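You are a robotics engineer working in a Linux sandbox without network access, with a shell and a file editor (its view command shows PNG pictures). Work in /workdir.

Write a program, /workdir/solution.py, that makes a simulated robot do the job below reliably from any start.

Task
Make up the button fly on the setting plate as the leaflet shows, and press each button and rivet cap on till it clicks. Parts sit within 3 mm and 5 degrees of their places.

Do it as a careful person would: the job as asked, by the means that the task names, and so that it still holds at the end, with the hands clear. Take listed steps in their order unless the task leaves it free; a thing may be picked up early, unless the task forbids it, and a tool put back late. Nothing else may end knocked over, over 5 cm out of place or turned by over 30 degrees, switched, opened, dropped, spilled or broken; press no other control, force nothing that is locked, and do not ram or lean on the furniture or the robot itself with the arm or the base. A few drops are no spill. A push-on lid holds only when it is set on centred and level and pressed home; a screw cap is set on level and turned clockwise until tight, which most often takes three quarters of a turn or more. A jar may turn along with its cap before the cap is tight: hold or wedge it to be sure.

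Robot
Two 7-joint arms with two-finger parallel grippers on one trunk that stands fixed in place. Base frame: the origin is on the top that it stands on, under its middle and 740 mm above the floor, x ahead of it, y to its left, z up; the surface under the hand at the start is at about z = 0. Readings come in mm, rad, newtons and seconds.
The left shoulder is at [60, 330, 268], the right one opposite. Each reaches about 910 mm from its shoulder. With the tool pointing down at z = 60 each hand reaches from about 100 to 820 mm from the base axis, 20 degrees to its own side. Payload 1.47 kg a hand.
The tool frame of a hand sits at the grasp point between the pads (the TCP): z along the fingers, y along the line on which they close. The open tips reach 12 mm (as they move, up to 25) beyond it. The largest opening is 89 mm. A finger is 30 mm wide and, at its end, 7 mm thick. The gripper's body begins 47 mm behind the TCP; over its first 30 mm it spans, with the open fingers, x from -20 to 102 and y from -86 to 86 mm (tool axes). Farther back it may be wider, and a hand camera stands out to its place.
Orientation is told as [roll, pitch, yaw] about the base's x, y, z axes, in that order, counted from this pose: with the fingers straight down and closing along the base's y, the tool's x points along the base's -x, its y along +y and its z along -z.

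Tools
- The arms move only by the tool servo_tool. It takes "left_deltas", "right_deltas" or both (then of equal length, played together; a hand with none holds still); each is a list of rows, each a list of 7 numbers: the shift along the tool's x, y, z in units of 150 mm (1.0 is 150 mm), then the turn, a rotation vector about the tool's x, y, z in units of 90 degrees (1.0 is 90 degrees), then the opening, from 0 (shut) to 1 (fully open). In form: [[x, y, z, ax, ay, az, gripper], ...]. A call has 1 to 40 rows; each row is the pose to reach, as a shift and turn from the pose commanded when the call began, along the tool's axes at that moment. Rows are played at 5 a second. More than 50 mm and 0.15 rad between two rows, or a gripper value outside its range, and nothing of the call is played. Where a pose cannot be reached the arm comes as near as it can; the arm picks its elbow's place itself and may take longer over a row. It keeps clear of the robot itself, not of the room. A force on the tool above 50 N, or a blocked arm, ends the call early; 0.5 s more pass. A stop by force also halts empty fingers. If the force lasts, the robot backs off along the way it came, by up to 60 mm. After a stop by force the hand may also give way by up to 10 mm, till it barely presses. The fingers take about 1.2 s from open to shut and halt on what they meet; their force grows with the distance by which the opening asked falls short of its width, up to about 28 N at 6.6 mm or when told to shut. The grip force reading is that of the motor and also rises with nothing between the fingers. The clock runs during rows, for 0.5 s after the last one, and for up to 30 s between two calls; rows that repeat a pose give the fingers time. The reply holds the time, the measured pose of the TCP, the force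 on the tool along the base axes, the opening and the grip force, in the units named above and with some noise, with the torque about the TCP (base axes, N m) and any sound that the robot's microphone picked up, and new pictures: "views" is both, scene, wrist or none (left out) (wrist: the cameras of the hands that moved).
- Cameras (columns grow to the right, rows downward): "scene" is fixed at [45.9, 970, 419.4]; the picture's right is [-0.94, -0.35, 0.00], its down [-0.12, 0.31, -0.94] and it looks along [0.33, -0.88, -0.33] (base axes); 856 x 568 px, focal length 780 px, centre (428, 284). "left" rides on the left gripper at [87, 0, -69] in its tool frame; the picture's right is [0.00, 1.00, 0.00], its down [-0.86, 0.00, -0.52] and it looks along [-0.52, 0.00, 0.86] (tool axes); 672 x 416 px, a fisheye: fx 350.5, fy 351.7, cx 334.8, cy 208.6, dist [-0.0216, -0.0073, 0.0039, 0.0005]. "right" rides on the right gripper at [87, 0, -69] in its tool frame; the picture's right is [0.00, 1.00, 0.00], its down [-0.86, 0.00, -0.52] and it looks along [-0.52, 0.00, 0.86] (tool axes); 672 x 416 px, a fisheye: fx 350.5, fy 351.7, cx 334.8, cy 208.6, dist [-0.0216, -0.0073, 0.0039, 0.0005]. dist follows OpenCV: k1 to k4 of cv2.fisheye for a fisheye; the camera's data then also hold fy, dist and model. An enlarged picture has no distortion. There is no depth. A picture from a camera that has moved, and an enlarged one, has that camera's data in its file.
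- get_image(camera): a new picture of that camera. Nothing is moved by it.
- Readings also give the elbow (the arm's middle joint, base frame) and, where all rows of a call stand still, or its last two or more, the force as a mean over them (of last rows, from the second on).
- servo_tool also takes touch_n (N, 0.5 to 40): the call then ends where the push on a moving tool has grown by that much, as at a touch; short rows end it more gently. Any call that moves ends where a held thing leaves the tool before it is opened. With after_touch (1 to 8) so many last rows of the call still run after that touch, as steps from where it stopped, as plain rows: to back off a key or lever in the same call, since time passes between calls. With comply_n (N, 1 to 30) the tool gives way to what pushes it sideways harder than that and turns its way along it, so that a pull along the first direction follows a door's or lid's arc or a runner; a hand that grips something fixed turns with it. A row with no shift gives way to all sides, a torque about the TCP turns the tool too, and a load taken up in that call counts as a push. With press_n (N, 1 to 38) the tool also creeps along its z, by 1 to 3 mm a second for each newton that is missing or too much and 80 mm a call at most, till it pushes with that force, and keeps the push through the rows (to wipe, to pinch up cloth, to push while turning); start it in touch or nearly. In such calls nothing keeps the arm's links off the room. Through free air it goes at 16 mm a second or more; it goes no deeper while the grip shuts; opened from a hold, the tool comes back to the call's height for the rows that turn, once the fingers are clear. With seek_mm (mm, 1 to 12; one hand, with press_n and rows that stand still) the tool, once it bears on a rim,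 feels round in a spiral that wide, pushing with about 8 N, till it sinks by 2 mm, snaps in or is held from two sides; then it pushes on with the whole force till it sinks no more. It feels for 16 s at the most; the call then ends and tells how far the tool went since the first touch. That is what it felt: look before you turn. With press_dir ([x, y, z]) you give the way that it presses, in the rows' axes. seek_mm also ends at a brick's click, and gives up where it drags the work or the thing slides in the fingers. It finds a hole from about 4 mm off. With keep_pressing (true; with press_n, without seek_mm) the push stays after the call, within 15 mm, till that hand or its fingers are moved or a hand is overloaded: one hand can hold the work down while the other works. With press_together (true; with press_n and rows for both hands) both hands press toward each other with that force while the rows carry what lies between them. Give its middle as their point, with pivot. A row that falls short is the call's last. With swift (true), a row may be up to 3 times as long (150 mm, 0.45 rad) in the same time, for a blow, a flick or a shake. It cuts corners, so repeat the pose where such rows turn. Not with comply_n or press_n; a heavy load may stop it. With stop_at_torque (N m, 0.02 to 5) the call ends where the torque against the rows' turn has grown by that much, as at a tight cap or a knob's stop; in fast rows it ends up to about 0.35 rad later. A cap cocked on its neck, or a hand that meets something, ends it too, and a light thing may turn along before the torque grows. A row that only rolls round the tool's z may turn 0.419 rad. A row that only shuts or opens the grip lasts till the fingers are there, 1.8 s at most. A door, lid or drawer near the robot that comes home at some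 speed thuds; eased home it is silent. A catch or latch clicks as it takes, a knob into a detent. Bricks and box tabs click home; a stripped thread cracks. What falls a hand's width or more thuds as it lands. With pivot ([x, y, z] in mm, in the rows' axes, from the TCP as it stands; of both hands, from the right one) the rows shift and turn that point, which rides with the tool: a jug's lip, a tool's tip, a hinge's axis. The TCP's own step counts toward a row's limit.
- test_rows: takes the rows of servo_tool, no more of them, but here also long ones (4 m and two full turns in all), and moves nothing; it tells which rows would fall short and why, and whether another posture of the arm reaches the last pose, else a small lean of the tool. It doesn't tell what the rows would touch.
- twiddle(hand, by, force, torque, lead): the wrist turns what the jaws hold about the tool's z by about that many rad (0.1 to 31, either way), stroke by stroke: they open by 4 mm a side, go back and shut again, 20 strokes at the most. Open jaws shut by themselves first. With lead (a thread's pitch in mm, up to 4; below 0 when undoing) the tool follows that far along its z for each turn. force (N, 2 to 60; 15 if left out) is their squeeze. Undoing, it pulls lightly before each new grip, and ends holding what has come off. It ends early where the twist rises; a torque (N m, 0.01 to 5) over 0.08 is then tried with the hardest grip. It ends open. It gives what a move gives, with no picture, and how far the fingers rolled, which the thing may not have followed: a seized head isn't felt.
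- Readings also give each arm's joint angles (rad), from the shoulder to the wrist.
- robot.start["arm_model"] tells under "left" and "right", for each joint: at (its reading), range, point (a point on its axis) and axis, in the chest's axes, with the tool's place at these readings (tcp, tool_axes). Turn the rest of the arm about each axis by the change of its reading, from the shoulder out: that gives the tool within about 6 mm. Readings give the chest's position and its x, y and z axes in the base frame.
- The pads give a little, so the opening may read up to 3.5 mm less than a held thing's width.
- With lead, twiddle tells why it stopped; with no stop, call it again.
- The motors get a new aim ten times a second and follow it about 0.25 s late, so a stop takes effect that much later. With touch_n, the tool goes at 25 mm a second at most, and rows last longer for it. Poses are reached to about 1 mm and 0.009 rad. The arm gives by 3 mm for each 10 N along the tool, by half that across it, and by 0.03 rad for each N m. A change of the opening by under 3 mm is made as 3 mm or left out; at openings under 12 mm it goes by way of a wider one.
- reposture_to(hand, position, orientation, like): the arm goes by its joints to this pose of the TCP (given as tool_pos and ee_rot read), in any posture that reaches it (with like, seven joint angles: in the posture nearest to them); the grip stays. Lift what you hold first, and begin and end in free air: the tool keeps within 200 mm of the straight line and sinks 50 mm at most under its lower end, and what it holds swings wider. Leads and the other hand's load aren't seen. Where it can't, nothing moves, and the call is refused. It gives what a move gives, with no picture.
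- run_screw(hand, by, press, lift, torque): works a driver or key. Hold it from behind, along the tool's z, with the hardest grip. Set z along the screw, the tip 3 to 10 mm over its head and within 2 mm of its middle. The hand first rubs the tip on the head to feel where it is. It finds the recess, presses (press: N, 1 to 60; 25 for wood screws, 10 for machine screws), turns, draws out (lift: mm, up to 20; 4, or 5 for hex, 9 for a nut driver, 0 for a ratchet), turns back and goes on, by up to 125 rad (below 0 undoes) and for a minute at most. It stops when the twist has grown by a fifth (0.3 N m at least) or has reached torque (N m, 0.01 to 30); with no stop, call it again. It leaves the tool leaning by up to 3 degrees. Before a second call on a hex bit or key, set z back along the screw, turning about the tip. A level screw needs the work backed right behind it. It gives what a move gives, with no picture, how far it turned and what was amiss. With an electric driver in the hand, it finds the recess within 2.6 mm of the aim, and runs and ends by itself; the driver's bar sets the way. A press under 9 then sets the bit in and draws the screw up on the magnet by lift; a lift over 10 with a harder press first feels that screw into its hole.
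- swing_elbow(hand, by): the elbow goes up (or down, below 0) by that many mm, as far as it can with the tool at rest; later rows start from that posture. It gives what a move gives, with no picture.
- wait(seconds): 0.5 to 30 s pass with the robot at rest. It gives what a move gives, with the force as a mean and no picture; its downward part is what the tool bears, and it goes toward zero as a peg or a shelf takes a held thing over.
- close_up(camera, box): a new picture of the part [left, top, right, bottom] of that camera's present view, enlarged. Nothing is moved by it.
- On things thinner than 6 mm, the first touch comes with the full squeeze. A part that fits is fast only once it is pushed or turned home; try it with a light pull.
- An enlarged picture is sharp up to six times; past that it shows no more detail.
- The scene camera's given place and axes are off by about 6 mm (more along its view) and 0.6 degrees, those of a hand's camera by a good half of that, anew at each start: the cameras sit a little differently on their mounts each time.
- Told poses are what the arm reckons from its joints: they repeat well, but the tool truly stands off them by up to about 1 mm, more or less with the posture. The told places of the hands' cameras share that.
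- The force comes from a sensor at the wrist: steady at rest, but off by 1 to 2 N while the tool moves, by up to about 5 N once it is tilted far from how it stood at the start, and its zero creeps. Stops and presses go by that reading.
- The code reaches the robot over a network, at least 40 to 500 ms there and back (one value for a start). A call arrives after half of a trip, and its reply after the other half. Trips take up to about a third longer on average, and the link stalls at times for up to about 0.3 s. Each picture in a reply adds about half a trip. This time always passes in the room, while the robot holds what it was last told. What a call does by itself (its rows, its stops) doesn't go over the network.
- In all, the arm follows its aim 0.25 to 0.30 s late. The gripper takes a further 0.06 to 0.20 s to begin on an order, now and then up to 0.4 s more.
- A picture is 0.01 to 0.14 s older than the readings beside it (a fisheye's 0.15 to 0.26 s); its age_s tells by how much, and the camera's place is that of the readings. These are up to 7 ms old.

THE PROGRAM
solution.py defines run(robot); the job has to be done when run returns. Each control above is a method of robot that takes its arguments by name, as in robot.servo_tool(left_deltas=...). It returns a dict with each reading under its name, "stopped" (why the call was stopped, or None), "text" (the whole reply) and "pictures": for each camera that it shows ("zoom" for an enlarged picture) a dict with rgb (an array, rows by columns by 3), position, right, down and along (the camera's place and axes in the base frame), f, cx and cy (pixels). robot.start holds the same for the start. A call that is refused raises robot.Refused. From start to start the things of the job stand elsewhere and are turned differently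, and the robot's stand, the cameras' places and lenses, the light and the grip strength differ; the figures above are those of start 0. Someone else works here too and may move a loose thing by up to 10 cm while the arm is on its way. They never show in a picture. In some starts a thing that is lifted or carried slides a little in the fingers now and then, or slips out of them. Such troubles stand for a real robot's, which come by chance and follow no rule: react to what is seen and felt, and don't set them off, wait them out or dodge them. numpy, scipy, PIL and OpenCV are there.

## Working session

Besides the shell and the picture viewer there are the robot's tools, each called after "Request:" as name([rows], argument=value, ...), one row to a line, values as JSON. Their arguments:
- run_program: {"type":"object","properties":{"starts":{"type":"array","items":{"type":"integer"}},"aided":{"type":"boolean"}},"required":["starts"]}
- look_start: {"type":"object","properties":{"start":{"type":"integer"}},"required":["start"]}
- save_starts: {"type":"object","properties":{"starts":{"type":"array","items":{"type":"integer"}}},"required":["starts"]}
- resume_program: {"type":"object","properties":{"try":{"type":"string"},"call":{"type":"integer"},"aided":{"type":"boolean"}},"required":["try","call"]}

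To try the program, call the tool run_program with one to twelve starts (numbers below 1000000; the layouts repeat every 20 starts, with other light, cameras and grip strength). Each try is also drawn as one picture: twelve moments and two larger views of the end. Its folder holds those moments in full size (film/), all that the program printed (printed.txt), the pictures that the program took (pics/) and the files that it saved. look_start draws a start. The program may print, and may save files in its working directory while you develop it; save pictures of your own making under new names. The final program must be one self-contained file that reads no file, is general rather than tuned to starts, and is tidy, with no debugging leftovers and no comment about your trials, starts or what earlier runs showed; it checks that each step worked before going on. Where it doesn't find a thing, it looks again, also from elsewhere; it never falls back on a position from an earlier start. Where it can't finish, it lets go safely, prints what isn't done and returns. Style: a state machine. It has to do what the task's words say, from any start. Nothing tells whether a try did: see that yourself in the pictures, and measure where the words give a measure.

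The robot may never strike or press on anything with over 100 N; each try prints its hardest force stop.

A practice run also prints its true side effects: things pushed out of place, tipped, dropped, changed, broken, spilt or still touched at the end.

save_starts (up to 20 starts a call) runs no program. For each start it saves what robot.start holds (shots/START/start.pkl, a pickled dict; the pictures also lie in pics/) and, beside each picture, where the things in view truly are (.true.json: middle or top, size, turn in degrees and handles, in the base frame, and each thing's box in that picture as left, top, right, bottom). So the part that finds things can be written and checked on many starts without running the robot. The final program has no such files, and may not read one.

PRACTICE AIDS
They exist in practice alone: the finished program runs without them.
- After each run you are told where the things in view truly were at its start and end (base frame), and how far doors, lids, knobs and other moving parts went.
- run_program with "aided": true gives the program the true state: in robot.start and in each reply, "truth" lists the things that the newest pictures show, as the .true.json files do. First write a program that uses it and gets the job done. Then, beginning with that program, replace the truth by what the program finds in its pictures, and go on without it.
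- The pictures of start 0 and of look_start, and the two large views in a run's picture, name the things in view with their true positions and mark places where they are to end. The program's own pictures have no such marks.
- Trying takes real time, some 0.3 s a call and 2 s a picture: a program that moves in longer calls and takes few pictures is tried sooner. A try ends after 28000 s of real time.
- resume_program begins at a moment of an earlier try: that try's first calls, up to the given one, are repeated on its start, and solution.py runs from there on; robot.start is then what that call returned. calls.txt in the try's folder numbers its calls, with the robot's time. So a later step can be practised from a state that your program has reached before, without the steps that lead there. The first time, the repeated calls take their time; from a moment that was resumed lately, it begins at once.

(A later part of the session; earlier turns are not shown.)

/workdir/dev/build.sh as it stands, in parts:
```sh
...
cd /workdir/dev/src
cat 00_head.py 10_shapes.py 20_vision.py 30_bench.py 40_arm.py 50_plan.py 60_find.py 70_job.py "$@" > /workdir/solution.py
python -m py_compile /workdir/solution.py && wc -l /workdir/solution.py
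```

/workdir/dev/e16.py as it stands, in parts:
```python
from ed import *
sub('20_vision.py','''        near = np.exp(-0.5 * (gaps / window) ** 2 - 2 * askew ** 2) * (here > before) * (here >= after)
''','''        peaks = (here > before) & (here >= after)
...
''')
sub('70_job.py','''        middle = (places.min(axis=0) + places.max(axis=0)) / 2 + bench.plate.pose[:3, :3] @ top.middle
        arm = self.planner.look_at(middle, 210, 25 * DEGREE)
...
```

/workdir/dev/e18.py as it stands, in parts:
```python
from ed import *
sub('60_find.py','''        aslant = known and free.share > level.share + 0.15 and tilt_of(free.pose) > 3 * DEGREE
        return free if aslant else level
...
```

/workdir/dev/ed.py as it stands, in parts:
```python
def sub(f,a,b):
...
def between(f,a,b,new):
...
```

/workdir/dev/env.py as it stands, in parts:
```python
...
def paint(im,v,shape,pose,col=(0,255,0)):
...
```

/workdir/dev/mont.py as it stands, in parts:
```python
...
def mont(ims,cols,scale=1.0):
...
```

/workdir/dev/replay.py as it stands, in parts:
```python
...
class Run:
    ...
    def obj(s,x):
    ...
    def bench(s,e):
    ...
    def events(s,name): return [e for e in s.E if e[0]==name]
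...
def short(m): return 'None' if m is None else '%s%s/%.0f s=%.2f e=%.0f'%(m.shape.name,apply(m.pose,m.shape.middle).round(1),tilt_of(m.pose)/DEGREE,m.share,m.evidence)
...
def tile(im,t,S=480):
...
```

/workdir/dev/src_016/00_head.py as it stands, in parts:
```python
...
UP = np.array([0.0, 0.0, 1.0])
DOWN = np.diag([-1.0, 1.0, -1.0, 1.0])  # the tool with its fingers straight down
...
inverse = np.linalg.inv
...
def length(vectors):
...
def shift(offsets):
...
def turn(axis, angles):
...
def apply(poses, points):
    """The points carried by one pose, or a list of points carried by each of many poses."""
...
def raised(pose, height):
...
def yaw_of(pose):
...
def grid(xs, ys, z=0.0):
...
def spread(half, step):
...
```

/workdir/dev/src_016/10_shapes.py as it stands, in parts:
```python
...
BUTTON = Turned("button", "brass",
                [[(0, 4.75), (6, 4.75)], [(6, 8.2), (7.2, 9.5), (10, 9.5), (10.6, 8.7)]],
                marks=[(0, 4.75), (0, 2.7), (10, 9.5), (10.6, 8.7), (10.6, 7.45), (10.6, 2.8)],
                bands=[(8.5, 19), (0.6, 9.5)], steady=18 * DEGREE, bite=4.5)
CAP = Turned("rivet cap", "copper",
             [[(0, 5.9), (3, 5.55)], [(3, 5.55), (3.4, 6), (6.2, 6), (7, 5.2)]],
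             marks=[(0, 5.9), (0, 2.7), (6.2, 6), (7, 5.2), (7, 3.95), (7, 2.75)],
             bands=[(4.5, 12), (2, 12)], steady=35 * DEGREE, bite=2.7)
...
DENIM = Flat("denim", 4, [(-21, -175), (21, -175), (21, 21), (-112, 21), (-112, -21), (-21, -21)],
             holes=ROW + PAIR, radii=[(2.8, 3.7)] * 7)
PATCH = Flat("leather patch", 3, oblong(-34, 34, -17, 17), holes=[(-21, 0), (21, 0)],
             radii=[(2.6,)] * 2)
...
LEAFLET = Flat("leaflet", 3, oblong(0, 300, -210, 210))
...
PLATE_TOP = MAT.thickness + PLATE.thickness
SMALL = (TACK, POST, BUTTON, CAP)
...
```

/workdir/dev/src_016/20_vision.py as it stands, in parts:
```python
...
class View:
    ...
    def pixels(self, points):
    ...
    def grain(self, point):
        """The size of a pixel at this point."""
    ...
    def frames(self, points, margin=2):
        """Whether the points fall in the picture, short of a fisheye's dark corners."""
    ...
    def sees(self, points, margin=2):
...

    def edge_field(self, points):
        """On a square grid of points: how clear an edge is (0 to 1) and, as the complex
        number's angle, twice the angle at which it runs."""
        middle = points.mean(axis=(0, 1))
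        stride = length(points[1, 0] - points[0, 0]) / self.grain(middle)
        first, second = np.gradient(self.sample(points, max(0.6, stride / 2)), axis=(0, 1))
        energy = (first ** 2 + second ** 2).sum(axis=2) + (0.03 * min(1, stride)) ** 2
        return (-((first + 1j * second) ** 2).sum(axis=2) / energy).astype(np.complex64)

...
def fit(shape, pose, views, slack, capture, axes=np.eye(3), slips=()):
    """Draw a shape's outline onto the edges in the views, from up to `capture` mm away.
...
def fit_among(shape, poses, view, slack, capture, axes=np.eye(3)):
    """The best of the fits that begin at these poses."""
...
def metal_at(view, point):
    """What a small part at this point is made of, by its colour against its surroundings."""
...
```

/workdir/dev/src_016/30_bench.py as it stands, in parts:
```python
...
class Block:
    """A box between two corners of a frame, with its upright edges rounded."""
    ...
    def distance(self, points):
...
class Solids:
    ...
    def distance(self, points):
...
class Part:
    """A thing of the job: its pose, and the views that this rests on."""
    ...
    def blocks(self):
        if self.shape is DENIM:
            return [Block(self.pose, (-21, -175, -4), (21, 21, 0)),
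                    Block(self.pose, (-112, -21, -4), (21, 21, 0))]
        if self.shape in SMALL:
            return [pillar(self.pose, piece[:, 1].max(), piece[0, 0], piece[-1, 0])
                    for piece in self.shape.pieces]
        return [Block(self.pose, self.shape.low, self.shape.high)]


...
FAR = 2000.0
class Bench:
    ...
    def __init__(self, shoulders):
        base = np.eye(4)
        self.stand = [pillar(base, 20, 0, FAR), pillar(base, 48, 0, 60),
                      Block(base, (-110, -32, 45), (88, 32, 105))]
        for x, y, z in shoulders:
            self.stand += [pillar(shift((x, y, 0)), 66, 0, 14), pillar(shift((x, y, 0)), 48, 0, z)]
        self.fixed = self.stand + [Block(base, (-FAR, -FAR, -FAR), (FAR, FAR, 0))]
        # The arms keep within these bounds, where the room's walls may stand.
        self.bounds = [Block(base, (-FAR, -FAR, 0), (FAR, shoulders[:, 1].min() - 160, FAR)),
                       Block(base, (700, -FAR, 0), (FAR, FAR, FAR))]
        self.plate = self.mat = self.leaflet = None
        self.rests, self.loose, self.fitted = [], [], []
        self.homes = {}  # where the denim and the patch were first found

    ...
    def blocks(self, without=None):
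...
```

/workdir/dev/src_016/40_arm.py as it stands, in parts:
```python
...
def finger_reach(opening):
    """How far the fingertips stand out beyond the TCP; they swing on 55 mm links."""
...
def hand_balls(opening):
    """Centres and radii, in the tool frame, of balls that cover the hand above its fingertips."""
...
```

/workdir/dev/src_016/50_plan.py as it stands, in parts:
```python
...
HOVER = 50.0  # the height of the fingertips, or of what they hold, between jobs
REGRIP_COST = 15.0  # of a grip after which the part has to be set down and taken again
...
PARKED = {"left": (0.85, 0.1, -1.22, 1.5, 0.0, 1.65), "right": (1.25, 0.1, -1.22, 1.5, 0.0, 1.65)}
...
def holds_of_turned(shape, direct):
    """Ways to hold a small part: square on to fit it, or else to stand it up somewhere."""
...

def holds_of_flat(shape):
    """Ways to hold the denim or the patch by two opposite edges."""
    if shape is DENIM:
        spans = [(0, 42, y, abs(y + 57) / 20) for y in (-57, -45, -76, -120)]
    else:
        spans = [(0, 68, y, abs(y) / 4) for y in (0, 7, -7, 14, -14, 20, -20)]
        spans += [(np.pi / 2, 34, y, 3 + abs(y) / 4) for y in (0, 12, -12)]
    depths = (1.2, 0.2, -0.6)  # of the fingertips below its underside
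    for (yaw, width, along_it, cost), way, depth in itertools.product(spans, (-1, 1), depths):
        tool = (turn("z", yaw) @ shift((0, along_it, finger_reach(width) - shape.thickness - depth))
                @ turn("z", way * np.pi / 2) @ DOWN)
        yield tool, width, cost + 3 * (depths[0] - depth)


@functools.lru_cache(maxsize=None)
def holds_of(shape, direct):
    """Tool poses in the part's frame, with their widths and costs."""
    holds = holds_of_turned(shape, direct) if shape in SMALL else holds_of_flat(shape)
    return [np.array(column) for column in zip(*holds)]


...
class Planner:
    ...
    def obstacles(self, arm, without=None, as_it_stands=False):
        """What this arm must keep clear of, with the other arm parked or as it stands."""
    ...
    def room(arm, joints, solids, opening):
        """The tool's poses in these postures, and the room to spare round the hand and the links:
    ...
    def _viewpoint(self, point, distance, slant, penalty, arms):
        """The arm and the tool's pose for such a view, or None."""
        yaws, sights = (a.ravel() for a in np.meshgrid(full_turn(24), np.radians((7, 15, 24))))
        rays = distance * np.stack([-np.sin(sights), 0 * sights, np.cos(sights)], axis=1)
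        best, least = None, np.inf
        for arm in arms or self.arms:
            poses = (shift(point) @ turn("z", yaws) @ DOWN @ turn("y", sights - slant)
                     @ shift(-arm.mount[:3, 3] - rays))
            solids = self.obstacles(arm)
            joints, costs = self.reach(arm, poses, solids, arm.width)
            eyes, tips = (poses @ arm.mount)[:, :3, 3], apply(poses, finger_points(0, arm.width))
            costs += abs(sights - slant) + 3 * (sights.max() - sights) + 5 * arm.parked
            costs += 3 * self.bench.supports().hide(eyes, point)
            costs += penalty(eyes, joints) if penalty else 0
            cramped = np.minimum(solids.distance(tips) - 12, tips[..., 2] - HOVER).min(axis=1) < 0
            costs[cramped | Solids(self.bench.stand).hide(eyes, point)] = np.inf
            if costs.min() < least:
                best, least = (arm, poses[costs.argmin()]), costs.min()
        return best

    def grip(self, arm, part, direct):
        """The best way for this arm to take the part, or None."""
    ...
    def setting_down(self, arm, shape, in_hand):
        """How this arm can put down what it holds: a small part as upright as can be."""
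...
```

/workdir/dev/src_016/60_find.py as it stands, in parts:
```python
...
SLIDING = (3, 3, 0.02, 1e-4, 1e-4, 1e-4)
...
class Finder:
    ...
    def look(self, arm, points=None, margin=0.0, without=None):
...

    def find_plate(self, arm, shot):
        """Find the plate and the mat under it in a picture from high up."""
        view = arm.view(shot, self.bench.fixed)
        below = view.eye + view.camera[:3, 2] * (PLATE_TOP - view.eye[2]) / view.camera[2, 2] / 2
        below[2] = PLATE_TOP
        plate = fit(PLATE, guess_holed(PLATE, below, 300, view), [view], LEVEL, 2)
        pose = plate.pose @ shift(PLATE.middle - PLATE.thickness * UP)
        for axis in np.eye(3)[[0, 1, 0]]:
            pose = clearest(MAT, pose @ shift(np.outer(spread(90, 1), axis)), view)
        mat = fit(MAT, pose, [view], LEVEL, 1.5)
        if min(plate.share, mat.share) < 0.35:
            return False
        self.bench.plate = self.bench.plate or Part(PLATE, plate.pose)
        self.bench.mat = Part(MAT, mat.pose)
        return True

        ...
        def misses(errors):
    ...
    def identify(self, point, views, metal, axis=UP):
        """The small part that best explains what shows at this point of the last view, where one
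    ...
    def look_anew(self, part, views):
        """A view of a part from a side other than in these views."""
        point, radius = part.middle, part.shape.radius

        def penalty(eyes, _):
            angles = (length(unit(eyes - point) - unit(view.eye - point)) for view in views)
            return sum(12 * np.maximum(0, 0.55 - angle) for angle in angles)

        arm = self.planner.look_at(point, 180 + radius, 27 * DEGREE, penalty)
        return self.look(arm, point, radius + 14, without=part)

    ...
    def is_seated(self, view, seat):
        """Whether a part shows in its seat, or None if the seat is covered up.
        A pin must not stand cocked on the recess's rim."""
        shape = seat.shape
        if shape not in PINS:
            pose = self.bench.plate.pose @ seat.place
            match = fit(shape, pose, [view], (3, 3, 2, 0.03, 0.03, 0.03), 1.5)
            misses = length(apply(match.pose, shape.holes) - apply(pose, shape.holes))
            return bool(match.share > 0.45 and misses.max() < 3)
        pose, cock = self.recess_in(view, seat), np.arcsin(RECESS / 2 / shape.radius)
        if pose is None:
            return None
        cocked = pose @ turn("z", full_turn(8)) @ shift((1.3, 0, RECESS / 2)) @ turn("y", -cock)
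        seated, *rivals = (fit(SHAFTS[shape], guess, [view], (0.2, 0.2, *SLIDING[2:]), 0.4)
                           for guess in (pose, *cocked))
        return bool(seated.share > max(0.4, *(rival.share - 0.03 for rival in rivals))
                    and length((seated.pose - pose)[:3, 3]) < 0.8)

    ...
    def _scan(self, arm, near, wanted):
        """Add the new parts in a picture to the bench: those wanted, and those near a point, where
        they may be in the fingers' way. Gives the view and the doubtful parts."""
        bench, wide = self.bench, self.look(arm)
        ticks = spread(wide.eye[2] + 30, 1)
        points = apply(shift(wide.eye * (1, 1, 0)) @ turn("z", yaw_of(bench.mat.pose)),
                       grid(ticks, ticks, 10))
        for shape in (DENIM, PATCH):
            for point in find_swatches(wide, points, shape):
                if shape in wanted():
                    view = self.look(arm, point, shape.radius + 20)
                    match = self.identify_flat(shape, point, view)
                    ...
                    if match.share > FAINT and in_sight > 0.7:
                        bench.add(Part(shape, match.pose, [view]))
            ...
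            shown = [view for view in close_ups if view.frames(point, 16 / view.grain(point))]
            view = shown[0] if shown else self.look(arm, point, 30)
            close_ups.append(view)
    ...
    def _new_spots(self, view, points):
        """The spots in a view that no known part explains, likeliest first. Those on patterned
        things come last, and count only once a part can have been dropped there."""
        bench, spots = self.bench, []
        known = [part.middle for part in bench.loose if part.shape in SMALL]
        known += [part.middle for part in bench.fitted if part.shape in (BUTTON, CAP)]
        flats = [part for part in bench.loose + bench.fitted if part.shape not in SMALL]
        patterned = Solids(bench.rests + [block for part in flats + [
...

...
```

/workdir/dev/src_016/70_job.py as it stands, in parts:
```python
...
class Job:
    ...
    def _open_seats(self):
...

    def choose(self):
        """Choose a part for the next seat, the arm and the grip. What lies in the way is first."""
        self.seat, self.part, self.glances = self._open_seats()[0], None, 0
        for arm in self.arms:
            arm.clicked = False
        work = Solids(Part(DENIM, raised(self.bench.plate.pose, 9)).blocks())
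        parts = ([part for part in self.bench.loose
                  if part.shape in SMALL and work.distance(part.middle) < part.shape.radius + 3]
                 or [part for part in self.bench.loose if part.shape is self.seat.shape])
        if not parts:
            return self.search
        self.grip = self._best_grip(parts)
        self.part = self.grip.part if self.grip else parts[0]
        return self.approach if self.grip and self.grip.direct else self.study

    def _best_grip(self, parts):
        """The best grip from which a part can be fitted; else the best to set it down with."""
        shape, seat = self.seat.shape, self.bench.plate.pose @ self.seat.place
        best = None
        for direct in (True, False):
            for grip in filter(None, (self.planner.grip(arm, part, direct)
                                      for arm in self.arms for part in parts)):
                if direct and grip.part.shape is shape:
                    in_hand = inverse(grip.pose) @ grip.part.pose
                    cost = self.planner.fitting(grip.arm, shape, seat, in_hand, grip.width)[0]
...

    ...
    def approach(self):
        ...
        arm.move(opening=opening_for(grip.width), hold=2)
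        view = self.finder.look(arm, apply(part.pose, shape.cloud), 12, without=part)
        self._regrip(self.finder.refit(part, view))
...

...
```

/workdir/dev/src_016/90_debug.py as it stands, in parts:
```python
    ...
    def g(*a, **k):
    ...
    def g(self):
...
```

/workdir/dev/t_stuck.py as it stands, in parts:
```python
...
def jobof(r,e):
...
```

View /workdir/dev/m1.png

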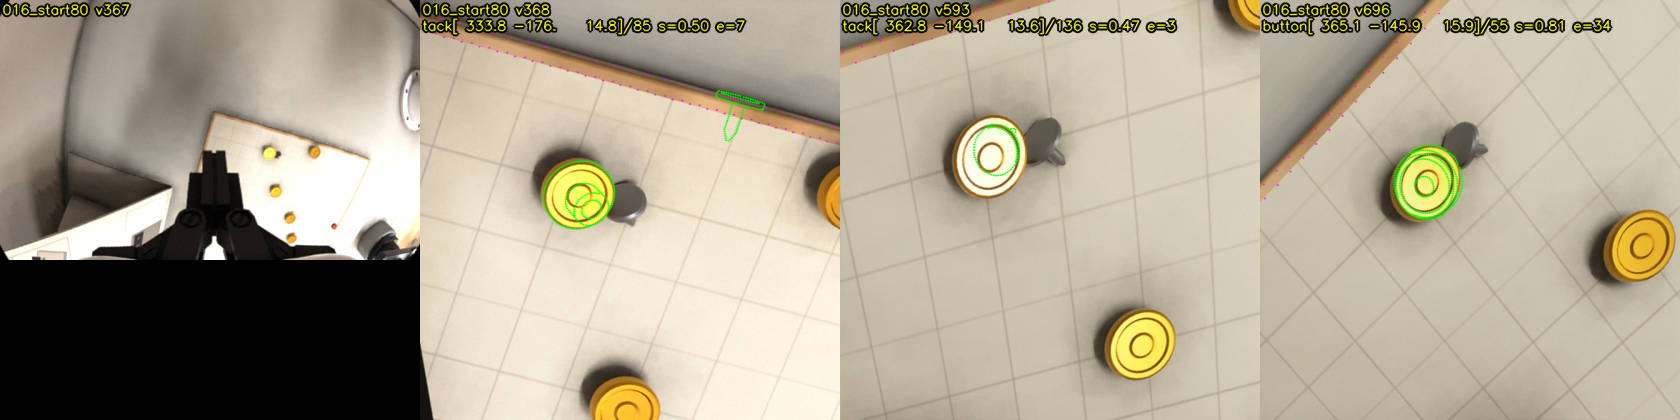

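```bash
cd /workdir/dev; cat env.py | head -30; cat > /tmp/e.py <<'EOF'
import sys; sys.path.insert(0,'/workdir/dev')
from ed import *
sub('20_vision.py','''    def edge_field(self, points):''','''    def erase(self, points, margin):
        """Paint over the thing that these points span with the colour of its surroundings."""
        outside = np.ones(self.colours.shape[:2], np.uint8)
        cv2.fillConvexPoly(outside, cv2.convexHull(np.rint(self.pixels(points)).astype(np.int32)), 0)
        apart = cv2.distanceTransform(outside, cv2.DIST_L2, 3) * self.grain(points[0])
        self.colours[apart < margin] = np.median(self.colours[abs(apart - margin - 5) < 5], axis=0)

    def edge_field(self, points):''')
sub('20_vision.py','''        cv2.fillConvexPoly(outside, cv2.convexHull(np.rint(self.pixels(points)).astype(np.int32)), 0)
''','''        cv2.fillConvexPoly(outside, cv2.convexHull(np.int32(self.pixels(points) + 0.5)), 0)
''')
sub('60_find.py','''    def find_plate(self, arm, shot):''','''    def _known(self):
        """The small parts that are known and that lie open to view."""
        return ([part for part in self.bench.loose if part.shape in SMALL]
                + [part for part in self.bench.fitted if part.shape in (BUTTON, CAP)])

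    def look_past(self, arm, points=None, margin=0.0, without=None):
        """A view with all other known small parts painted over, lest they draw a fit to them."""
        view = self.look(arm, points, margin, without)
        for part in self._known():
            if part is not without and view.sees(part.middle):
                match = fit(part.shape, part.pose, [view], SLIDING, 1.5)
                view.erase(apply(match.pose, part.shape.cloud), 0.5 + 2 * view.grain(part.middle))
        return view

    def find_plate(self, arm, shot):''')
sub('60_find.py','return self.look(arm, point, radius + 14, without=part)','return self.look_past(arm, point, radius + 14, without=part)')
sub('60_find.py','bench, wide = self.bench, self.look(arm)','bench, wide = self.bench, self.look_past(arm)')
sub('60_find.py','view = shown[0] if shown else self.look(arm, point, 30)','view = shown[0] if shown else self.look_past(arm, point, 30)')
sub('60_find.py','''        bench, spots = self.bench, []
        known = [part.middle for part in bench.loose if part.shape in SMALL]
        known += [part.middle for part in bench.fitted if part.shape in (BUTTON, CAP)]
''','''        bench, spots, known = self.bench, [], [part.middle for part in self._known()]
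''')
sub('70_job.py','view = self.finder.look(arm, apply(part.pose, shape.cloud), 12, without=part)','view = self.finder.look_past(arm, apply(part.pose, shape.cloud), 12, without=part)')
EOF
python /tmp/e.py; cat > t_er.py <<'EOF'
exec(open('/workdir/dev/t_stuck.py').read().split("if __name__")[0])
def rgb(v):
    l,rg,gb=v.colours.transpose(2,0,1); g=l-(rg-gb)/3
    return np.clip(np.exp(np.dstack([g-gb,g,g+rg]))-14,0,255).astype(np.uint8).copy()
def past(job,v,without=None):
    job.finder.look=lambda *a:v
    return job.finder.look_past(None,without=without)
if __name__=='__main__':
    R=Run('016_start80'); T=np.array([351,-143,14.]); out=[]
    for e in R.events('_new_spots'):
        n=e[1][0][1]
        if n<60 or length((R.V[n][2][:3,3]-T)[:2])>R.V[n][2][2,3]: continue
        v=R.view(n)
        if not v.sees(T,12): continue
        job=jobof(R,e); job.finder.searches=2; past(job,v)
        sp=job.finder._new_spots(v,apply(shift(v.eye*(1,1,0))@turn('z',yaw_of(job.bench.mat.pose)),grid(*[spread(v.eye[2]+30,1)]*2,10)))
        hit=[(k,p.round()) for k,p in enumerate(sp) if length(p-T)<12]; print(n,len(e[3]),len(sp),hit,end=' ')
        for m in range(n+1,n+5):
            if hit and R.V[m][1].get('model')!='fisheye' and R.view(m).frames(T,100):
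                c=past(job,R.view(m)); p=sp[hit[0][0]]; r=job.finder.identify(p,[c],metal_at(c,p)); print(m,short(r),end='')
                im=rgb(c); paint(im,c,r.shape,r.pose); out.append(tile(im,short(r),420)); break
        print()
    cv2.imwrite('/workdir/dev/m1.png',mont(out[:8],4))
EOF
python t_er.py
```

```text
import sys,pickle,time,glob,json,os; sys.path.insert(0,'/workdir/dev')
for f in sorted(glob.glob('/workdir/dev/src/[0-7]*.py')): exec(compile(open(f).read(),f,'exec'))
from pic import load; from mont import mont; from truth import things
np.set_printoptions(suppress=True,precision=2,linewidth=200)
class No:
    blocks=[]
    def hide(s,e,p): return np.zeros(p.shape[:-1],bool)
def paint(im,v,shape,pose,col=(0,255,0)):
    P,t,w=shape.outline(pose,v.eye)
    for u in v.pixels(P[v.sees(P)]): cv2.circle(im,tuple((u*16).astype(int).tolist()),14,col,-1,16,4)
    return im
def draw(v,shape,pose,size=280):
    im=paint(v.rgb[:,:,::-1].copy(),v,shape,pose)
    return cv2.getRectSubPix(im,(size,size),tuple(v.pixels(apply(pose,shape.middle)))) if size else im
NAMES={'button tack':TACK,'rivet post':POST,'jeans button':BUTTON,'rivet cap':CAP,'leather patch':PATCH,'denim fly piece':DENIM}
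def corner(s):
    p=[t for t in things(s) if t['name']=='leather patch'][0]['centre']; return np.array([p[0]-94,p[1]+271.4,21])
67 10 15 [(0, array([ 355., -147.,   14.]))] 
73 9 17 [(0, array([ 353., -146.,   14.]))] 76 tack[ 351.4 -143.1   12.6]/115 s=0.55 e=6
88 17 25 [(0, array([ 352., -142.,   14.]))] 
128 21 25 [(0, array([ 352., -140.,   14.]))] 
132 6 11 [(0, array([ 351., -143.,   14.]))] 
161 3 7 [(0, array([ 353., -149.,   14.]))] 164 tack[ 350.3 -143.5   12.2]/118 s=0.83 e=25
165 4 13 [(1, array([ 351., -147.,   14.]))] 
226 4 9 [(0, array([ 353., -149.,   14.]))] 
235 6 7 [(0, array([ 353., -148.,   14.]))] 236 tack[ 350.5 -143.6   12.5]/115 s=0.66 e=16
266 4 6 [(0, array([ 350., -147.,   14.]))] 269 tack[ 353.9 -147.5   13.9]/141 s=0.52 e=8
276 26 31 [(0, array([ 353., -141.,   14.]))] 
284 10 15 [(0, array([ 353., -147.,   14.]))] 287 tack[ 350.4 -143.1   12.2]/119 s=0.80 e=27
298 29 32 [(0, array([ 353., -140.,   14.]))] 
305 5 9 [(0, array([ 353., -149.,   14.]))] 308 tack[ 352.7 -143.5   12.6]/124 s=0.62 e=13
325 17 22 [(0, array([ 350., -146.,   14.]))] 
343 9 14 [(0, array([ 350., -145.,   14.]))] 
363 15 18 [(0, array([ 354., -146.,   14.]))] 
367 11 14 [(0, array([ 353., -148.,   14.]))] 368 tack[ 351.9 -143.2   12.7]/125 s=0.52 e=4
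386 10 14 [(0, array([ 351., -148.,   14.]))] 
412 17 23 [(0, array([ 353., -146.,   14.]))] 
444 15 18 [(0, array([ 354., -147.,   14.]))] 
453 12 18 [(0, array([ 353., -148.,   14.]))] 
473 5 5 [] 
497 9 15 [(0, array([ 352., -144.,   14.]))] 
528 10 14 [(0, array([ 351., -144.,   14.]))] 
536 13 18 [(0, array([ 352., -148.,   14.]))] 
548 2 4 [(3, array([ 349., -146.,   14.]))] 
562 9 11 [(0, array([ 354., -148.,   14.]))] 564 tack[ 352.2 -142.6   12.2]/119 s=0.59 e=3
570 16 21 [(0, array([ 353., -146.,   14.]))] 
584 25 34 [(0, array([ 354., -141.,   14.]))] 
592 15 19 [(0, array([ 353., -147.,   14.]))] 593 tack[ 351.  -143.3   12.3]/119 s=0.61 e=7
609 5 8 [(0, array([ 352., -148.,   14.]))] 612 tack[ 351.5 -144.    12.6]/124 s=0.64 e=14
631 6 8 [(0, array([ 352., -148.,   14.]))] 632 tack[ 350.7 -143.3   12.5]/115 s=0.66 e=19
652 6 9 [(0, array([ 352., -146.,   14.]))] 654 tack[ 355.1 -148.2   14.4]/150 s=0.61 e=15
661 32 38 [(0, array([ 353., -141.,   14.]))] 
668 12 18 [(0, array([ 353., -148.,   14.]))] 
695 15 20 [(0, array([ 352., -148.,   14.]))] 696 tack[ 351.1 -143.2   12.1]/118 s=0.56 e=6
735 13 15 [(0, array([ 353., -147.,   14.]))] 
744 16 20 [(0, array([ 353., -145.,   14.]))] 747 tack[ 352.  -142.6   12.3]/120 s=0.59 e=10
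782 15 21 [(0, array([ 354., -146.,   14.]))] 
797 8 12 [(0, array([ 351., -148.,   14.]))] 801 tack[ 351.4 -142.7   12.2]/119 s=0.46 e=2
808 23 27 [(0, array([ 354., -142.,   14.]))] 
818 14 20 [(0, array([ 352., -147.,   14.]))] 
834 7 13 [(0, array([ 352., -147.,   14.]))] 837 tack[ 350.6 -143.    12.2]/119 s=0.81 e=30
839 4 8 [(0, array([ 353., -148.,   14.]))] 
843 5 8 [(0, array([ 354., -148.,   14.]))] 845 tack[ 350.5 -143.6   12.7]/114 s=0.63 e=9
876 17 21 [(0, array([ 354., -141.,   14.]))] 
901 14 18 [(0, array([ 354., -147.,   14.]))] 
947 17 22 [(0, array([ 353., -146.,   14.]))] 
968 8 12 [(0, array([ 352., -147.,   14.]))] 971 tack[ 351.8 -143.2   12.4]/121 s=0.60 e=12
977 13 16 [(0, array([ 354., -146.,   14.]))] 
```

View /workdir/dev/m1.png

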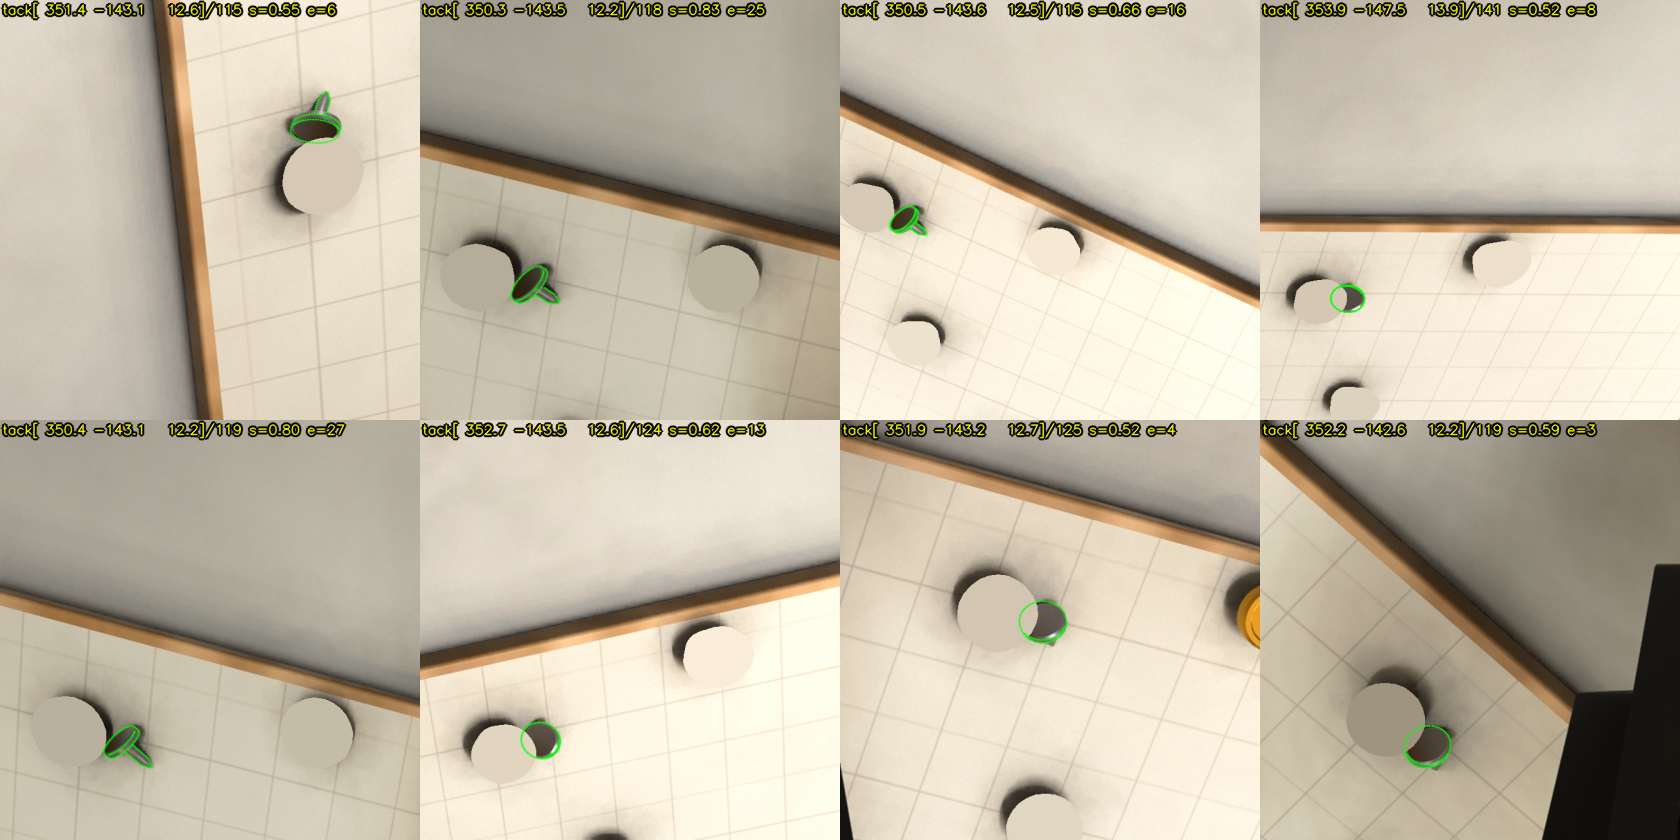

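```bash
cd /workdir/dev; cat > /tmp/e.py <<'EOF'
import sys; sys.path.insert(0,'/workdir/dev')
from ed import *
sub('60_find.py','''                match = fit(part.shape, part.pose, [view], SLIDING, 1.5)
                view.erase(apply(match.pose, part.shape.cloud), 0.5 + 2 * view.grain(part.middle))
''','''                pose = fit(part.shape, part.pose, [view], SLIDING, 1.5).pose
                view.erase(apply(pose, part.shape.cloud), 4.5 * view.grain(part.middle))
                view.screens.blocks += Part(part.shape, pose).blocks()
''')
EOF
python /tmp/e.py; cat > t_er2.py <<'EOF'
exec(open('/workdir/dev/t_er.py').read().split("\nif __name__")[0])
for d in sys.argv[1:]:
    R=Run(d); sh=[]; cnt=[]; T=np.array([351,-143,14.]); tk=[]
    for e in R.events('_new_spots')[:70]:
        n=e[1][0][1]; job=jobof(R,e); job.finder.searches=2; v=past(job,R.view(n))
        K=np.array([p.middle for p in job.finder._known()]).reshape(-1,3)
        if not len(K) or not v.sees(K).any(): continue
        sp=job.finder._new_spots(v,apply(shift(v.eye*(1,1,0))@turn('z',yaw_of(job.bench.mat.pose)),grid(*[spread(v.eye[2]+30,1)]*2,10)))
        near=[p for p in sp if length(K-p).min()<22]; cnt.append(len(near))
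        for p in near:
            for m in range(n+1,n+7):
                if m in R.V and R.V[m][1].get('model')!='fisheye' and length(R.V[m][2][:3,3]-v.eye)<2 and R.view(m).frames(p,60):
                    R.view.cache_clear(); c=past(job,R.view(m)); r=job.finder.identify(p,[c],metal_at(c,p))
                    if d.endswith('80') and length(r.middle-T)<8: tk.append(round(r.share,2)); break
                    sh.append(round(r.share,2))
                    if r.share>.6: print(d,n,m,short(r),length(K-r.middle).min().round(1))
                    break
    print(d,'near spots',sum(cnt),'in',len(cnt),np.sort(sh),np.sort(tk))
EOF
nproc; (for d in 016_start80 "016_start81 016_start85 016_start86" "016_start87 016_start91 016_start82 016_start88" "015_start42 015_start71 015_start74 015_start63"; do timeout 550 python t_er2.py $d & done; wait) 2>&1 | cut -c1-400
```

```text
2
016_start87 near spots 0 in 1 [] []
016_start91 near spots 2 in 3 [] []
016_start82 near spots 1 in 1 [] []
016_start88 near spots 2 in 1 [] []
015_start42 near spots 2 in 3 [] []
015_start71 near spots 2 in 3 [0.3  0.37] []
015_start74 near spots 6 in 3 [] []
015_start63 near spots 2 in 4 [] []
016_start81 near spots 0 in 1 [] []
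016_start85 near spots 5 in 5 [0.3  0.39] []
016_start86 near spots 23 in 11 [0.31 0.41 0.46 0.5  0.52 0.55] []
016_start80 near spots 25 in 24 [0.37 0.38 0.44 0.49 0.49] [0.59 0.62 0.79]
```

```bash
cd /workdir/dev; python t_er.py | sed 's/array//; s/  */ /g' | cut -c1-90 | tr '\n' ';' | fold -w 3000; cat > t_fs.py <<'EOF'
exec(open('/workdir/dev/t_stuck.py').read().split("if __name__")[0])
for d in sorted(glob.glob('/workdir/runs/01[56]_*')):
    R=Run(os.path.basename(d)); o=[]
    for e in R.events('is_seated'):
        if e[1][1][1] not in('denim','leather patch'): continue
        v,seat=R.obj(e[1]); b=R.bench(e); pose=b.plate.pose@seat.place; s=seat.shape; t=''
        for m in (fit(s,pose,[v],(3,3,2,.03,.03,.03),1.5), fit_among(s,[pose,raised(pose,5)],v,(3,3,5,.1,.1,.03),3)):
            t+=' %.2f/%.1f'%(m.share,length(apply(m.pose,s.holes)-apply(pose,s.holes)).max())
        o.append(s.name[0]+t)
    print(d[-7:],' | '.join(o))
EOF
echo; python t_fs.py
```

```text
67 10 14 [(0, ([ 353., -148., 14.]))] ;73 9 11 [(0, ([ 352., -147., 14.]))] 76 tack[ 351.3 -143.7 13.3]/109 s=0.63 e=5;88 17 21 [(1, ([ 351., -141., 14.]))] ;128 21 22 [(0, ([ 351., -139., 14.]))] ;132 6 8 [(0, ([ 350., -143., 14.]))] ;161 3 6 [(0, ([ 352., -150., 14.]))] 164 tack[ 350.3 -143.5 12.2]/118 s=0.82 e=25;165 4 8 [(1, ([ 349., -147., 14.]))] ;226 4 7 [(0, ([ 352., -149., 14.]))] ;235 6 7 [(0, ([ 350., -148., 14.]))] 236 tack[ 350.1 -143.5 12.5]/122 s=0.59 e=8;266 4 5 [(3, ([ 349., -147., 14.]))] 269 tack[ 354.8 -147.8 14.2]/146 s=0.65 e=15;276 26 28 [(0, ([ 351., -140., 14.]))] ;284 10 14 [(0, ([ 351., -147., 14.]))] 287 tack[ 350.4 -143.1 12.2]/119 s=0.79 e=27;298 29 30 [(0, ([ 352., -138., 14.]))] ;305 5 7 [(0, ([ 352., -149., 14.]))] 308 tack[ 352.3 -143.6 12.6]/123 s=0.73 e=18;325 17 18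 [(2, ([ 352., -138., 14.]))] ;343 9 12 [(0, ([ 349., -145., 14.]))] ;363 15 18 [(0, ([ 353., -147., 14.]))] ;367 11 14 [(0, ([ 352., -148., 14.]))] 368 tack[ 351.8 -143.1 12.6]/124 s=0.65 e=9;386 10 13 [(0, ([ 348., -146., 14.]))] ;412 17 18 [(0, ([ 352., -146., 14.]))] ;444 15 16 [(0, ([ 353., -148., 14.]))] ;453 12 14 [(0, ([ 352., -148., 14.]))] ;473 5 5 [] ;497 9 14 [(0, ([ 351., -142., 14.]))] ;528 10 13 [(0, ([ 350., -144., 14.]))] ;536 13 17 [(0, ([ 350., -149., 14.]))] ;548 2 3 [(0, ([ 348., -146., 14.]))] ;562 9 11 [(0, ([ 353., -149., 14.]))] 564 tack[ 350.9 -143.6 12.5]/115 s=0.57 e=5;570 16 19 [(0, ([ 351., -147., 14.]))] ;584 25 30 [(0, ([ 353., -140., 14.]))] ;592 15 19 [(0, ([ 352., -148., 14.]))] 593 tack[ 351. -143.3 12.3]/119 s=0.68 e=11;609 5 7 [(0, ([ 351., -148., 14.]))] 612 tack[ 351.9 -143.7 12.6]/124 s=0.71 e=17;631 6 7 [(0, ([ 349., -146., 14.]))] 632 tack[ 350.6 -143.1 12.3]/117 s=0.77 e=22;652 6 9 [(0, ([ 351., -146., 14.]))] 654 tack[ 353.9 -147.3 13.9]/141 s=0.70 e=18;661 32 36 [(0, ([ 351., -141., 14.]))] ;668 12 15 [(0, ([ 352., -149., 14.]))] ;695 15 17 [(0, ([ 351., -148., 14.]))] 696 tack[ 351.1 -143.2 12.2]/118 s=0.67 e=12;735 13 15 [(0, ([ 352., -148., 14.]))] ;744 16 19 [(0, ([ 351., -146., 14.]))] 747 tack[ 352.1 -142.5 12.3]/120 s=0.70 e=17;782 15 18 [(0, ([ 352., -147., 14.]))] ;797 8 10 [(7, ([ 349., -148., 14.]))] 801 tack[ 351.4 -142.8 12.2]/119 s=0.63 e=12;808 23 24 [(0, ([ 353., -141., 14.]))] ;818 14 17 [(0, ([ 351., -148., 14.]))] ;834 7 11 [(0, ([ 350., -147., 14.]))] 837 tack[ 350.6 -143. 12.2]/119 s=0.80 e=28;839 4 7 [(0, ([ 352., -149., 14.]))] ;843 5 7 [(0, ([ 353., -149., 14.]))] 845 tack[ 350.6 -143.1 12.2]/118 s=0.72 e=14;876 17 18 [(0, ([ 353., -139., 14.]))] ;901 14 17 [(0, ([ 353., -147., 14.]))] ;947 17 21 [(0,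 ([ 352., -146., 14.]))] ;968 8 11 [(0, ([ 351., -147., 14.]))] 971 tack[ 351.8 -143.2 12.4]/121 s=0.73 e=18;977 13 16 [(0, ([ 353., -147., 14.]))] ;
start32 d 0.76/1.7 0.76/1.7 | l 0.78/1.1 0.78/1.1
start37 d 0.78/1.3 0.78/1.3 | l 0.74/1.1 0.74/1.1
start42 d 0.64/1.6 0.64/1.7 | l 0.78/1.6 0.78/1.6
start61 d 0.78/0.8 0.78/0.8 | l 0.75/1.2 0.75/1.2
start63 d 0.69/1.4 0.69/1.4 | l 0.67/1.0 0.64/1.0 | l 0.83/1.1 0.74/0.6
start64 d 0.76/1.6 0.76/1.6 | l 0.73/1.1 0.74/1.2
start67 d 0.74/1.0 0.74/1.0 | l 0.77/1.9 0.77/1.9
start70 d 0.72/1.6 0.74/1.5 | l 0.75/1.6 0.76/1.6
start71 d 0.79/1.1 0.79/1.1 | l 0.76/1.9 0.76/1.9
start74 d 0.69/1.3 0.69/1.3 | l 0.77/2.2 0.77/2.2
start75 d 0.72/1.1 0.71/1.2 | l 0.78/1.2 0.79/1.2
start79 d 0.82/2.3 0.82/2.3 | l 0.70/1.5 0.70/1.6
start80 
start81 d 0.72/1.7 0.72/1.8 | l 0.74/1.4 0.74/1.5
start82 d 0.74/0.9 0.74/0.9 | l 0.73/1.5 0.72/1.5
start83 d 0.73/0.8 0.73/0.8 | l 0.76/1.5 0.76/1.5
start84 d 0.79/1.1 0.79/1.1 | d 0.28/8.1 0.79/12.0 | d 0.60/2.2 0.80/10.6 | d 0.63/2.8 0.80/11.2 | d 0.27/7.4 0.78/11.6 | d 0.62/2.6 0.80/10.8 | d 0.24/7.4 0.78/11.4 | d 0.60/3.2 0.79/10.9
start85 d 0.63/1.4 0.63/1.4 | l 0.75/1.8 0.75/1.8
start86 d 0.75/1.3 0.75/1.3 | l 0.77/1.5 0.77/1.4
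start87 d 0.77/1.3 0.77/1.3 | l 0.76/1.0 0.76/1.0
start88 d 0.78/1.1 0.78/1.1 | l 0.78/1.3 0.78/1.3
start89 d 0.64/1.2 0.64/1.2 | l 0.72/1.0 0.72/1.0
start90 d 0.67/1.8 0.67/1.7 | l 0.78/1.1 0.78/1.1
start91 d 0.68/0.9 0.68/1.0 | l 0.74/1.5 0.74/1.5
```

```bash
cd /workdir/dev; cat > /tmp/e.py <<'EOF'
import sys; sys.path.insert(0,'/workdir/dev')
from ed import *
sub('60_find.py','''            match = fit(shape, pose, [view], (3, 3, 2, 0.03, 0.03, 0.03), 1.5)
''','''            match = fit_among(shape, (pose, raised(pose, 5)), view, (3, 3, 5, 0.1, 0.1, 0.03), 3)
''')
sub('60_find.py','match.share > 0.45 and misses.max() < 3)','match.share > 0.45 and misses.max() < 3.5)')
between('50_plan.py','def holds_of_flat(shape):','@functools.lru_cache','''def holds_of_flat(shape, direct):
    """Ways to hold the denim or the patch by two opposite edges: square on, or else askew."""
    if shape is DENIM:
        spans = [(0, 42, y, abs(y + 57) / 20) for y in (-57, -45, -76, -120)]
    else:
        spans = [(0, 68, y, abs(y) / 4) for y in (0, 7, -7, 14, -14, 20, -20)]
        spans += [(np.pi / 2, 34, y, 3 + abs(y) / 4) for y in (0, 12, -12)]
    depths = (1.2, 0.2, -0.6)  # of the fingertips below its underside
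    choices = itertools.product(spans, (-1, 1), depths, [0.0] if direct else spread(0.2, 0.05))
    for (yaw, width, along_it, cost), way, depth, roll in choices:
        tool = (turn("z", yaw) @ shift((0, along_it, -shape.thickness - depth)) @ turn("y", roll)
                @ shift(finger_reach(width) * UP) @ turn("z", way * np.pi / 2) @ DOWN)
        yield tool, width, cost + 3 * (depths[0] - depth) + REGRIP_COST * (abs(roll) + (not direct))


''')
sub('50_plan.py','holds = holds_of_turned(shape, direct) if shape in SMALL else holds_of_flat(shape)','holds = (holds_of_turned if shape in SMALL else holds_of_flat)(shape, direct)')
sub('30_bench.py','Block(base, (700, -FAR, 0)','Block(base, (670, -FAR, 0)')
sub('30_bench.py','''        return [Block(self.pose, self.shape.low, self.shape.high)]''','''        prop = 150 * UP * (self.shape is LEAFLET)
        return [Block(self.pose, self.shape.low - prop, self.shape.high)]''')
sub('50_plan.py','''            cramped = np.minimum(solids.distance(tips) - 12, tips[..., 2] - HOVER).min(axis=1) < 0
''','''            balls, radii = hand_balls(arm.width)
            gaps = np.hstack([solids.distance(apply(poses, balls)) - radii, solids.distance(tips)])
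            cramped = (gaps.min(axis=1) < 12) | (tips[..., 2].min(axis=1) < HOVER)
''')
between('70_job.py','    def choose(self):','    def _best_grip','''    def choose(self):
        """Choose a part for the next seat, the arm and the grip. What lies over the seats is
        taken away first, from the top down, and so is what hems in the part that is needed."""
        self.seat, self.part, self.glances = self._open_seats()[0], None, 0
        for arm in self.arms:
            arm.clicked = False
        strays = [part for part in self.bench.loose if self._over_seats(part)]
        parts = ([part for part in strays if part.shape is PATCH] or strays
                 or [part for part in self.bench.loose if part.shape is self.seat.shape])
        if not parts:
            return self.search
        neighbours = [part for part in self.bench.loose
                      if part.shape in SMALL and 0 < length(part.middle - parts[0].middle) < 32]
        self.grip = self._best_grip(parts) or self._best_grip(neighbours)
        self.part = self.grip.part if self.grip else parts[0]
        return self.approach if self.grip and self.grip.direct else self.study

    def _over_seats(self, part):
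        points = apply(part.pose, part.shape.cloud if part.shape in SMALL else part.shape.points)
        points[:, 2] = PLATE_TOP
        return Solids(Part(DENIM, self.bench.plate.pose).blocks()).distance(points).min() < 3

''')
sub('70_job.py','''                if direct and grip.part.shape is shape:
''','''                hides_pins = shape is DENIM and self._over_seats(grip.part)
                if direct and grip.part.shape is shape and not hides_pins:
''')
EOF
python /tmp/e.py; ./build.sh 90_debug.py; awk 'length>100' src/[0-7]*.py; cat > /tmp/a.py <<'EOF'
exec(open('/workdir/dev/t_er.py').read().split("\nif __name__")[0])
def say(job):
    s=job.choose(); g=job.grip
    print(s.__name__,job.seat.shape.name,job.part.shape.name,g and (g.arm.side,g.direct,round(g.cost,1),g.width,g.pose[:3,2]))
    if g and not g.direct: print(' set down',job.planner.setting_down(g.arm,g.part.shape,inverse(g.pose)@g.part.pose)[0])
def fill(job):
    for s,p in zip(job.seats,job.bench.fitted): s.part=p
R=Run('016_start84'); e=[e for e in R.events('_best_grip') if e[1][0][0][1]=='denim'][3]; job=jobof(R,e); fill(job)
job.bench.homes={DENIM:R.obj([e for e in R.events('_best_grip') if e[1][0][0][1]=='denim'][0][1][0][0]).pose}
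for a in job.arms: a.width=42
say(job)
for arm in job.arms:
    for roll in (-2.6,-1.5,-.7,0,.7,1.5,2.6):
        q=np.append(PARKED[arm.side],roll); print(round(job.planner.room(arm,q[None],job.planner.obstacles(arm),81)[1][0]),end=' ')
    print()
R=Run('016_start80'); e=[e for e in R.events('_new_spots') if e[1][0][1]==161][0]; job=jobof(R,e); fill(job)
c=past(job,R.view(164)); m=job.finder.identify(np.array([352,-150,14.]),[c],'steel'); job.bench.loose.append(Part(m.shape,m.pose))
for a in job.arms: a.width=3
say(job)
EOF
python /tmp/a.py; (timeout 500 python t_plan.py 6 1 & timeout 500 python t_plan.py 11 8; wait) | cut -c1-200 | tail -30
```

```text
2137 /workdir/solution.py
study denim denim ('left', False, np.float64(21.4), np.int64(42), array([-0.01, -0.  , -1.  ]))
 set down 0.47001798181883175
46 46 45 22 42 46 46 
95 89 50 52 90 85 95 
study tack button ('left', False, np.float64(0.4), np.int64(19), array([ 0.,  0., -1.]))
 set down 0.8366838755912648
start 6 [[444.0, -218.0, 274.0], [374.0, 114.0, 315.0]]
  overview eye [405.09  80.   482.56] [1, 1]
   ackR 1/1/2, ackR 1/0/2, ackL 5/0/4, ackL 0/0/2, ackL*0>1 19/1/2, ackL 0/0/2, ostR 5/0/3, NOGRIP rivet post [[474.0, 13.0, 3.0]], nimL 6/1/3, tchR 6/1/3, tonR 1/0/2, tonR 1/0/2, tonR 1/0/2, tonR 0/0
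start 1 [[336.0, -201.0, 356.0], [387.0, 56.0, 349.0]]
  overview eye [405.09  80.   482.56] [1, 1]
   ackR 1/0/2, ackR 1/0/2, ackR 1/0/2, ackL 5/0/4, ackL 0/0/2, ostL 0/0/2, ostL 2/2/2, nimL 1/0/2, tchL 2/1/2, tonL 1/0/2, tonL 0/0/2, tonL 0/0/2, tonL 0/0/2, tonL 1/0/2, capL 4/1/3, capR 6/1/3  8s
start 11 [[435.0, -297.0, 280.0], [387.0, 61.0, 292.0]]
  overview eye [405.09  80.   482.56] [1, 1]
   ackR 1/1/2, ackR 1/0/2, ackR 1/0/2, ackL 5/1/4, ackL 3/1/2, ostL 0/0/2, ostL 1/1/2, nimL 2/0/2, tchL 2/1/2, tonL 1/0/2, tonL 1/1/2, tonL 1/1/2, tonR 5/1/3, NOGRIP button [[517.0, -130.0, 7.0]], cap
start 8 [[430.0, -475.0, 268.0], [462.0, -16.0, 351.0]]
  overview eye [405.09  80.   482.56] [1, 1]
   ackR 1/0/2, ackR 2/0/2, ackL 5/0/4, ackL 1/1/2, ackL*0>1 22/1/2, ackL 2/0/2, ostL 1/1/2, ostL 2/2/2, nimL 1/0/2, tchL 2/2/2, tonL 1/0/2, tonL 0/0/2, tonL 0/0/2, tonL 1/0/2, tonR 5/1/3, capR 2/0/2, 
```

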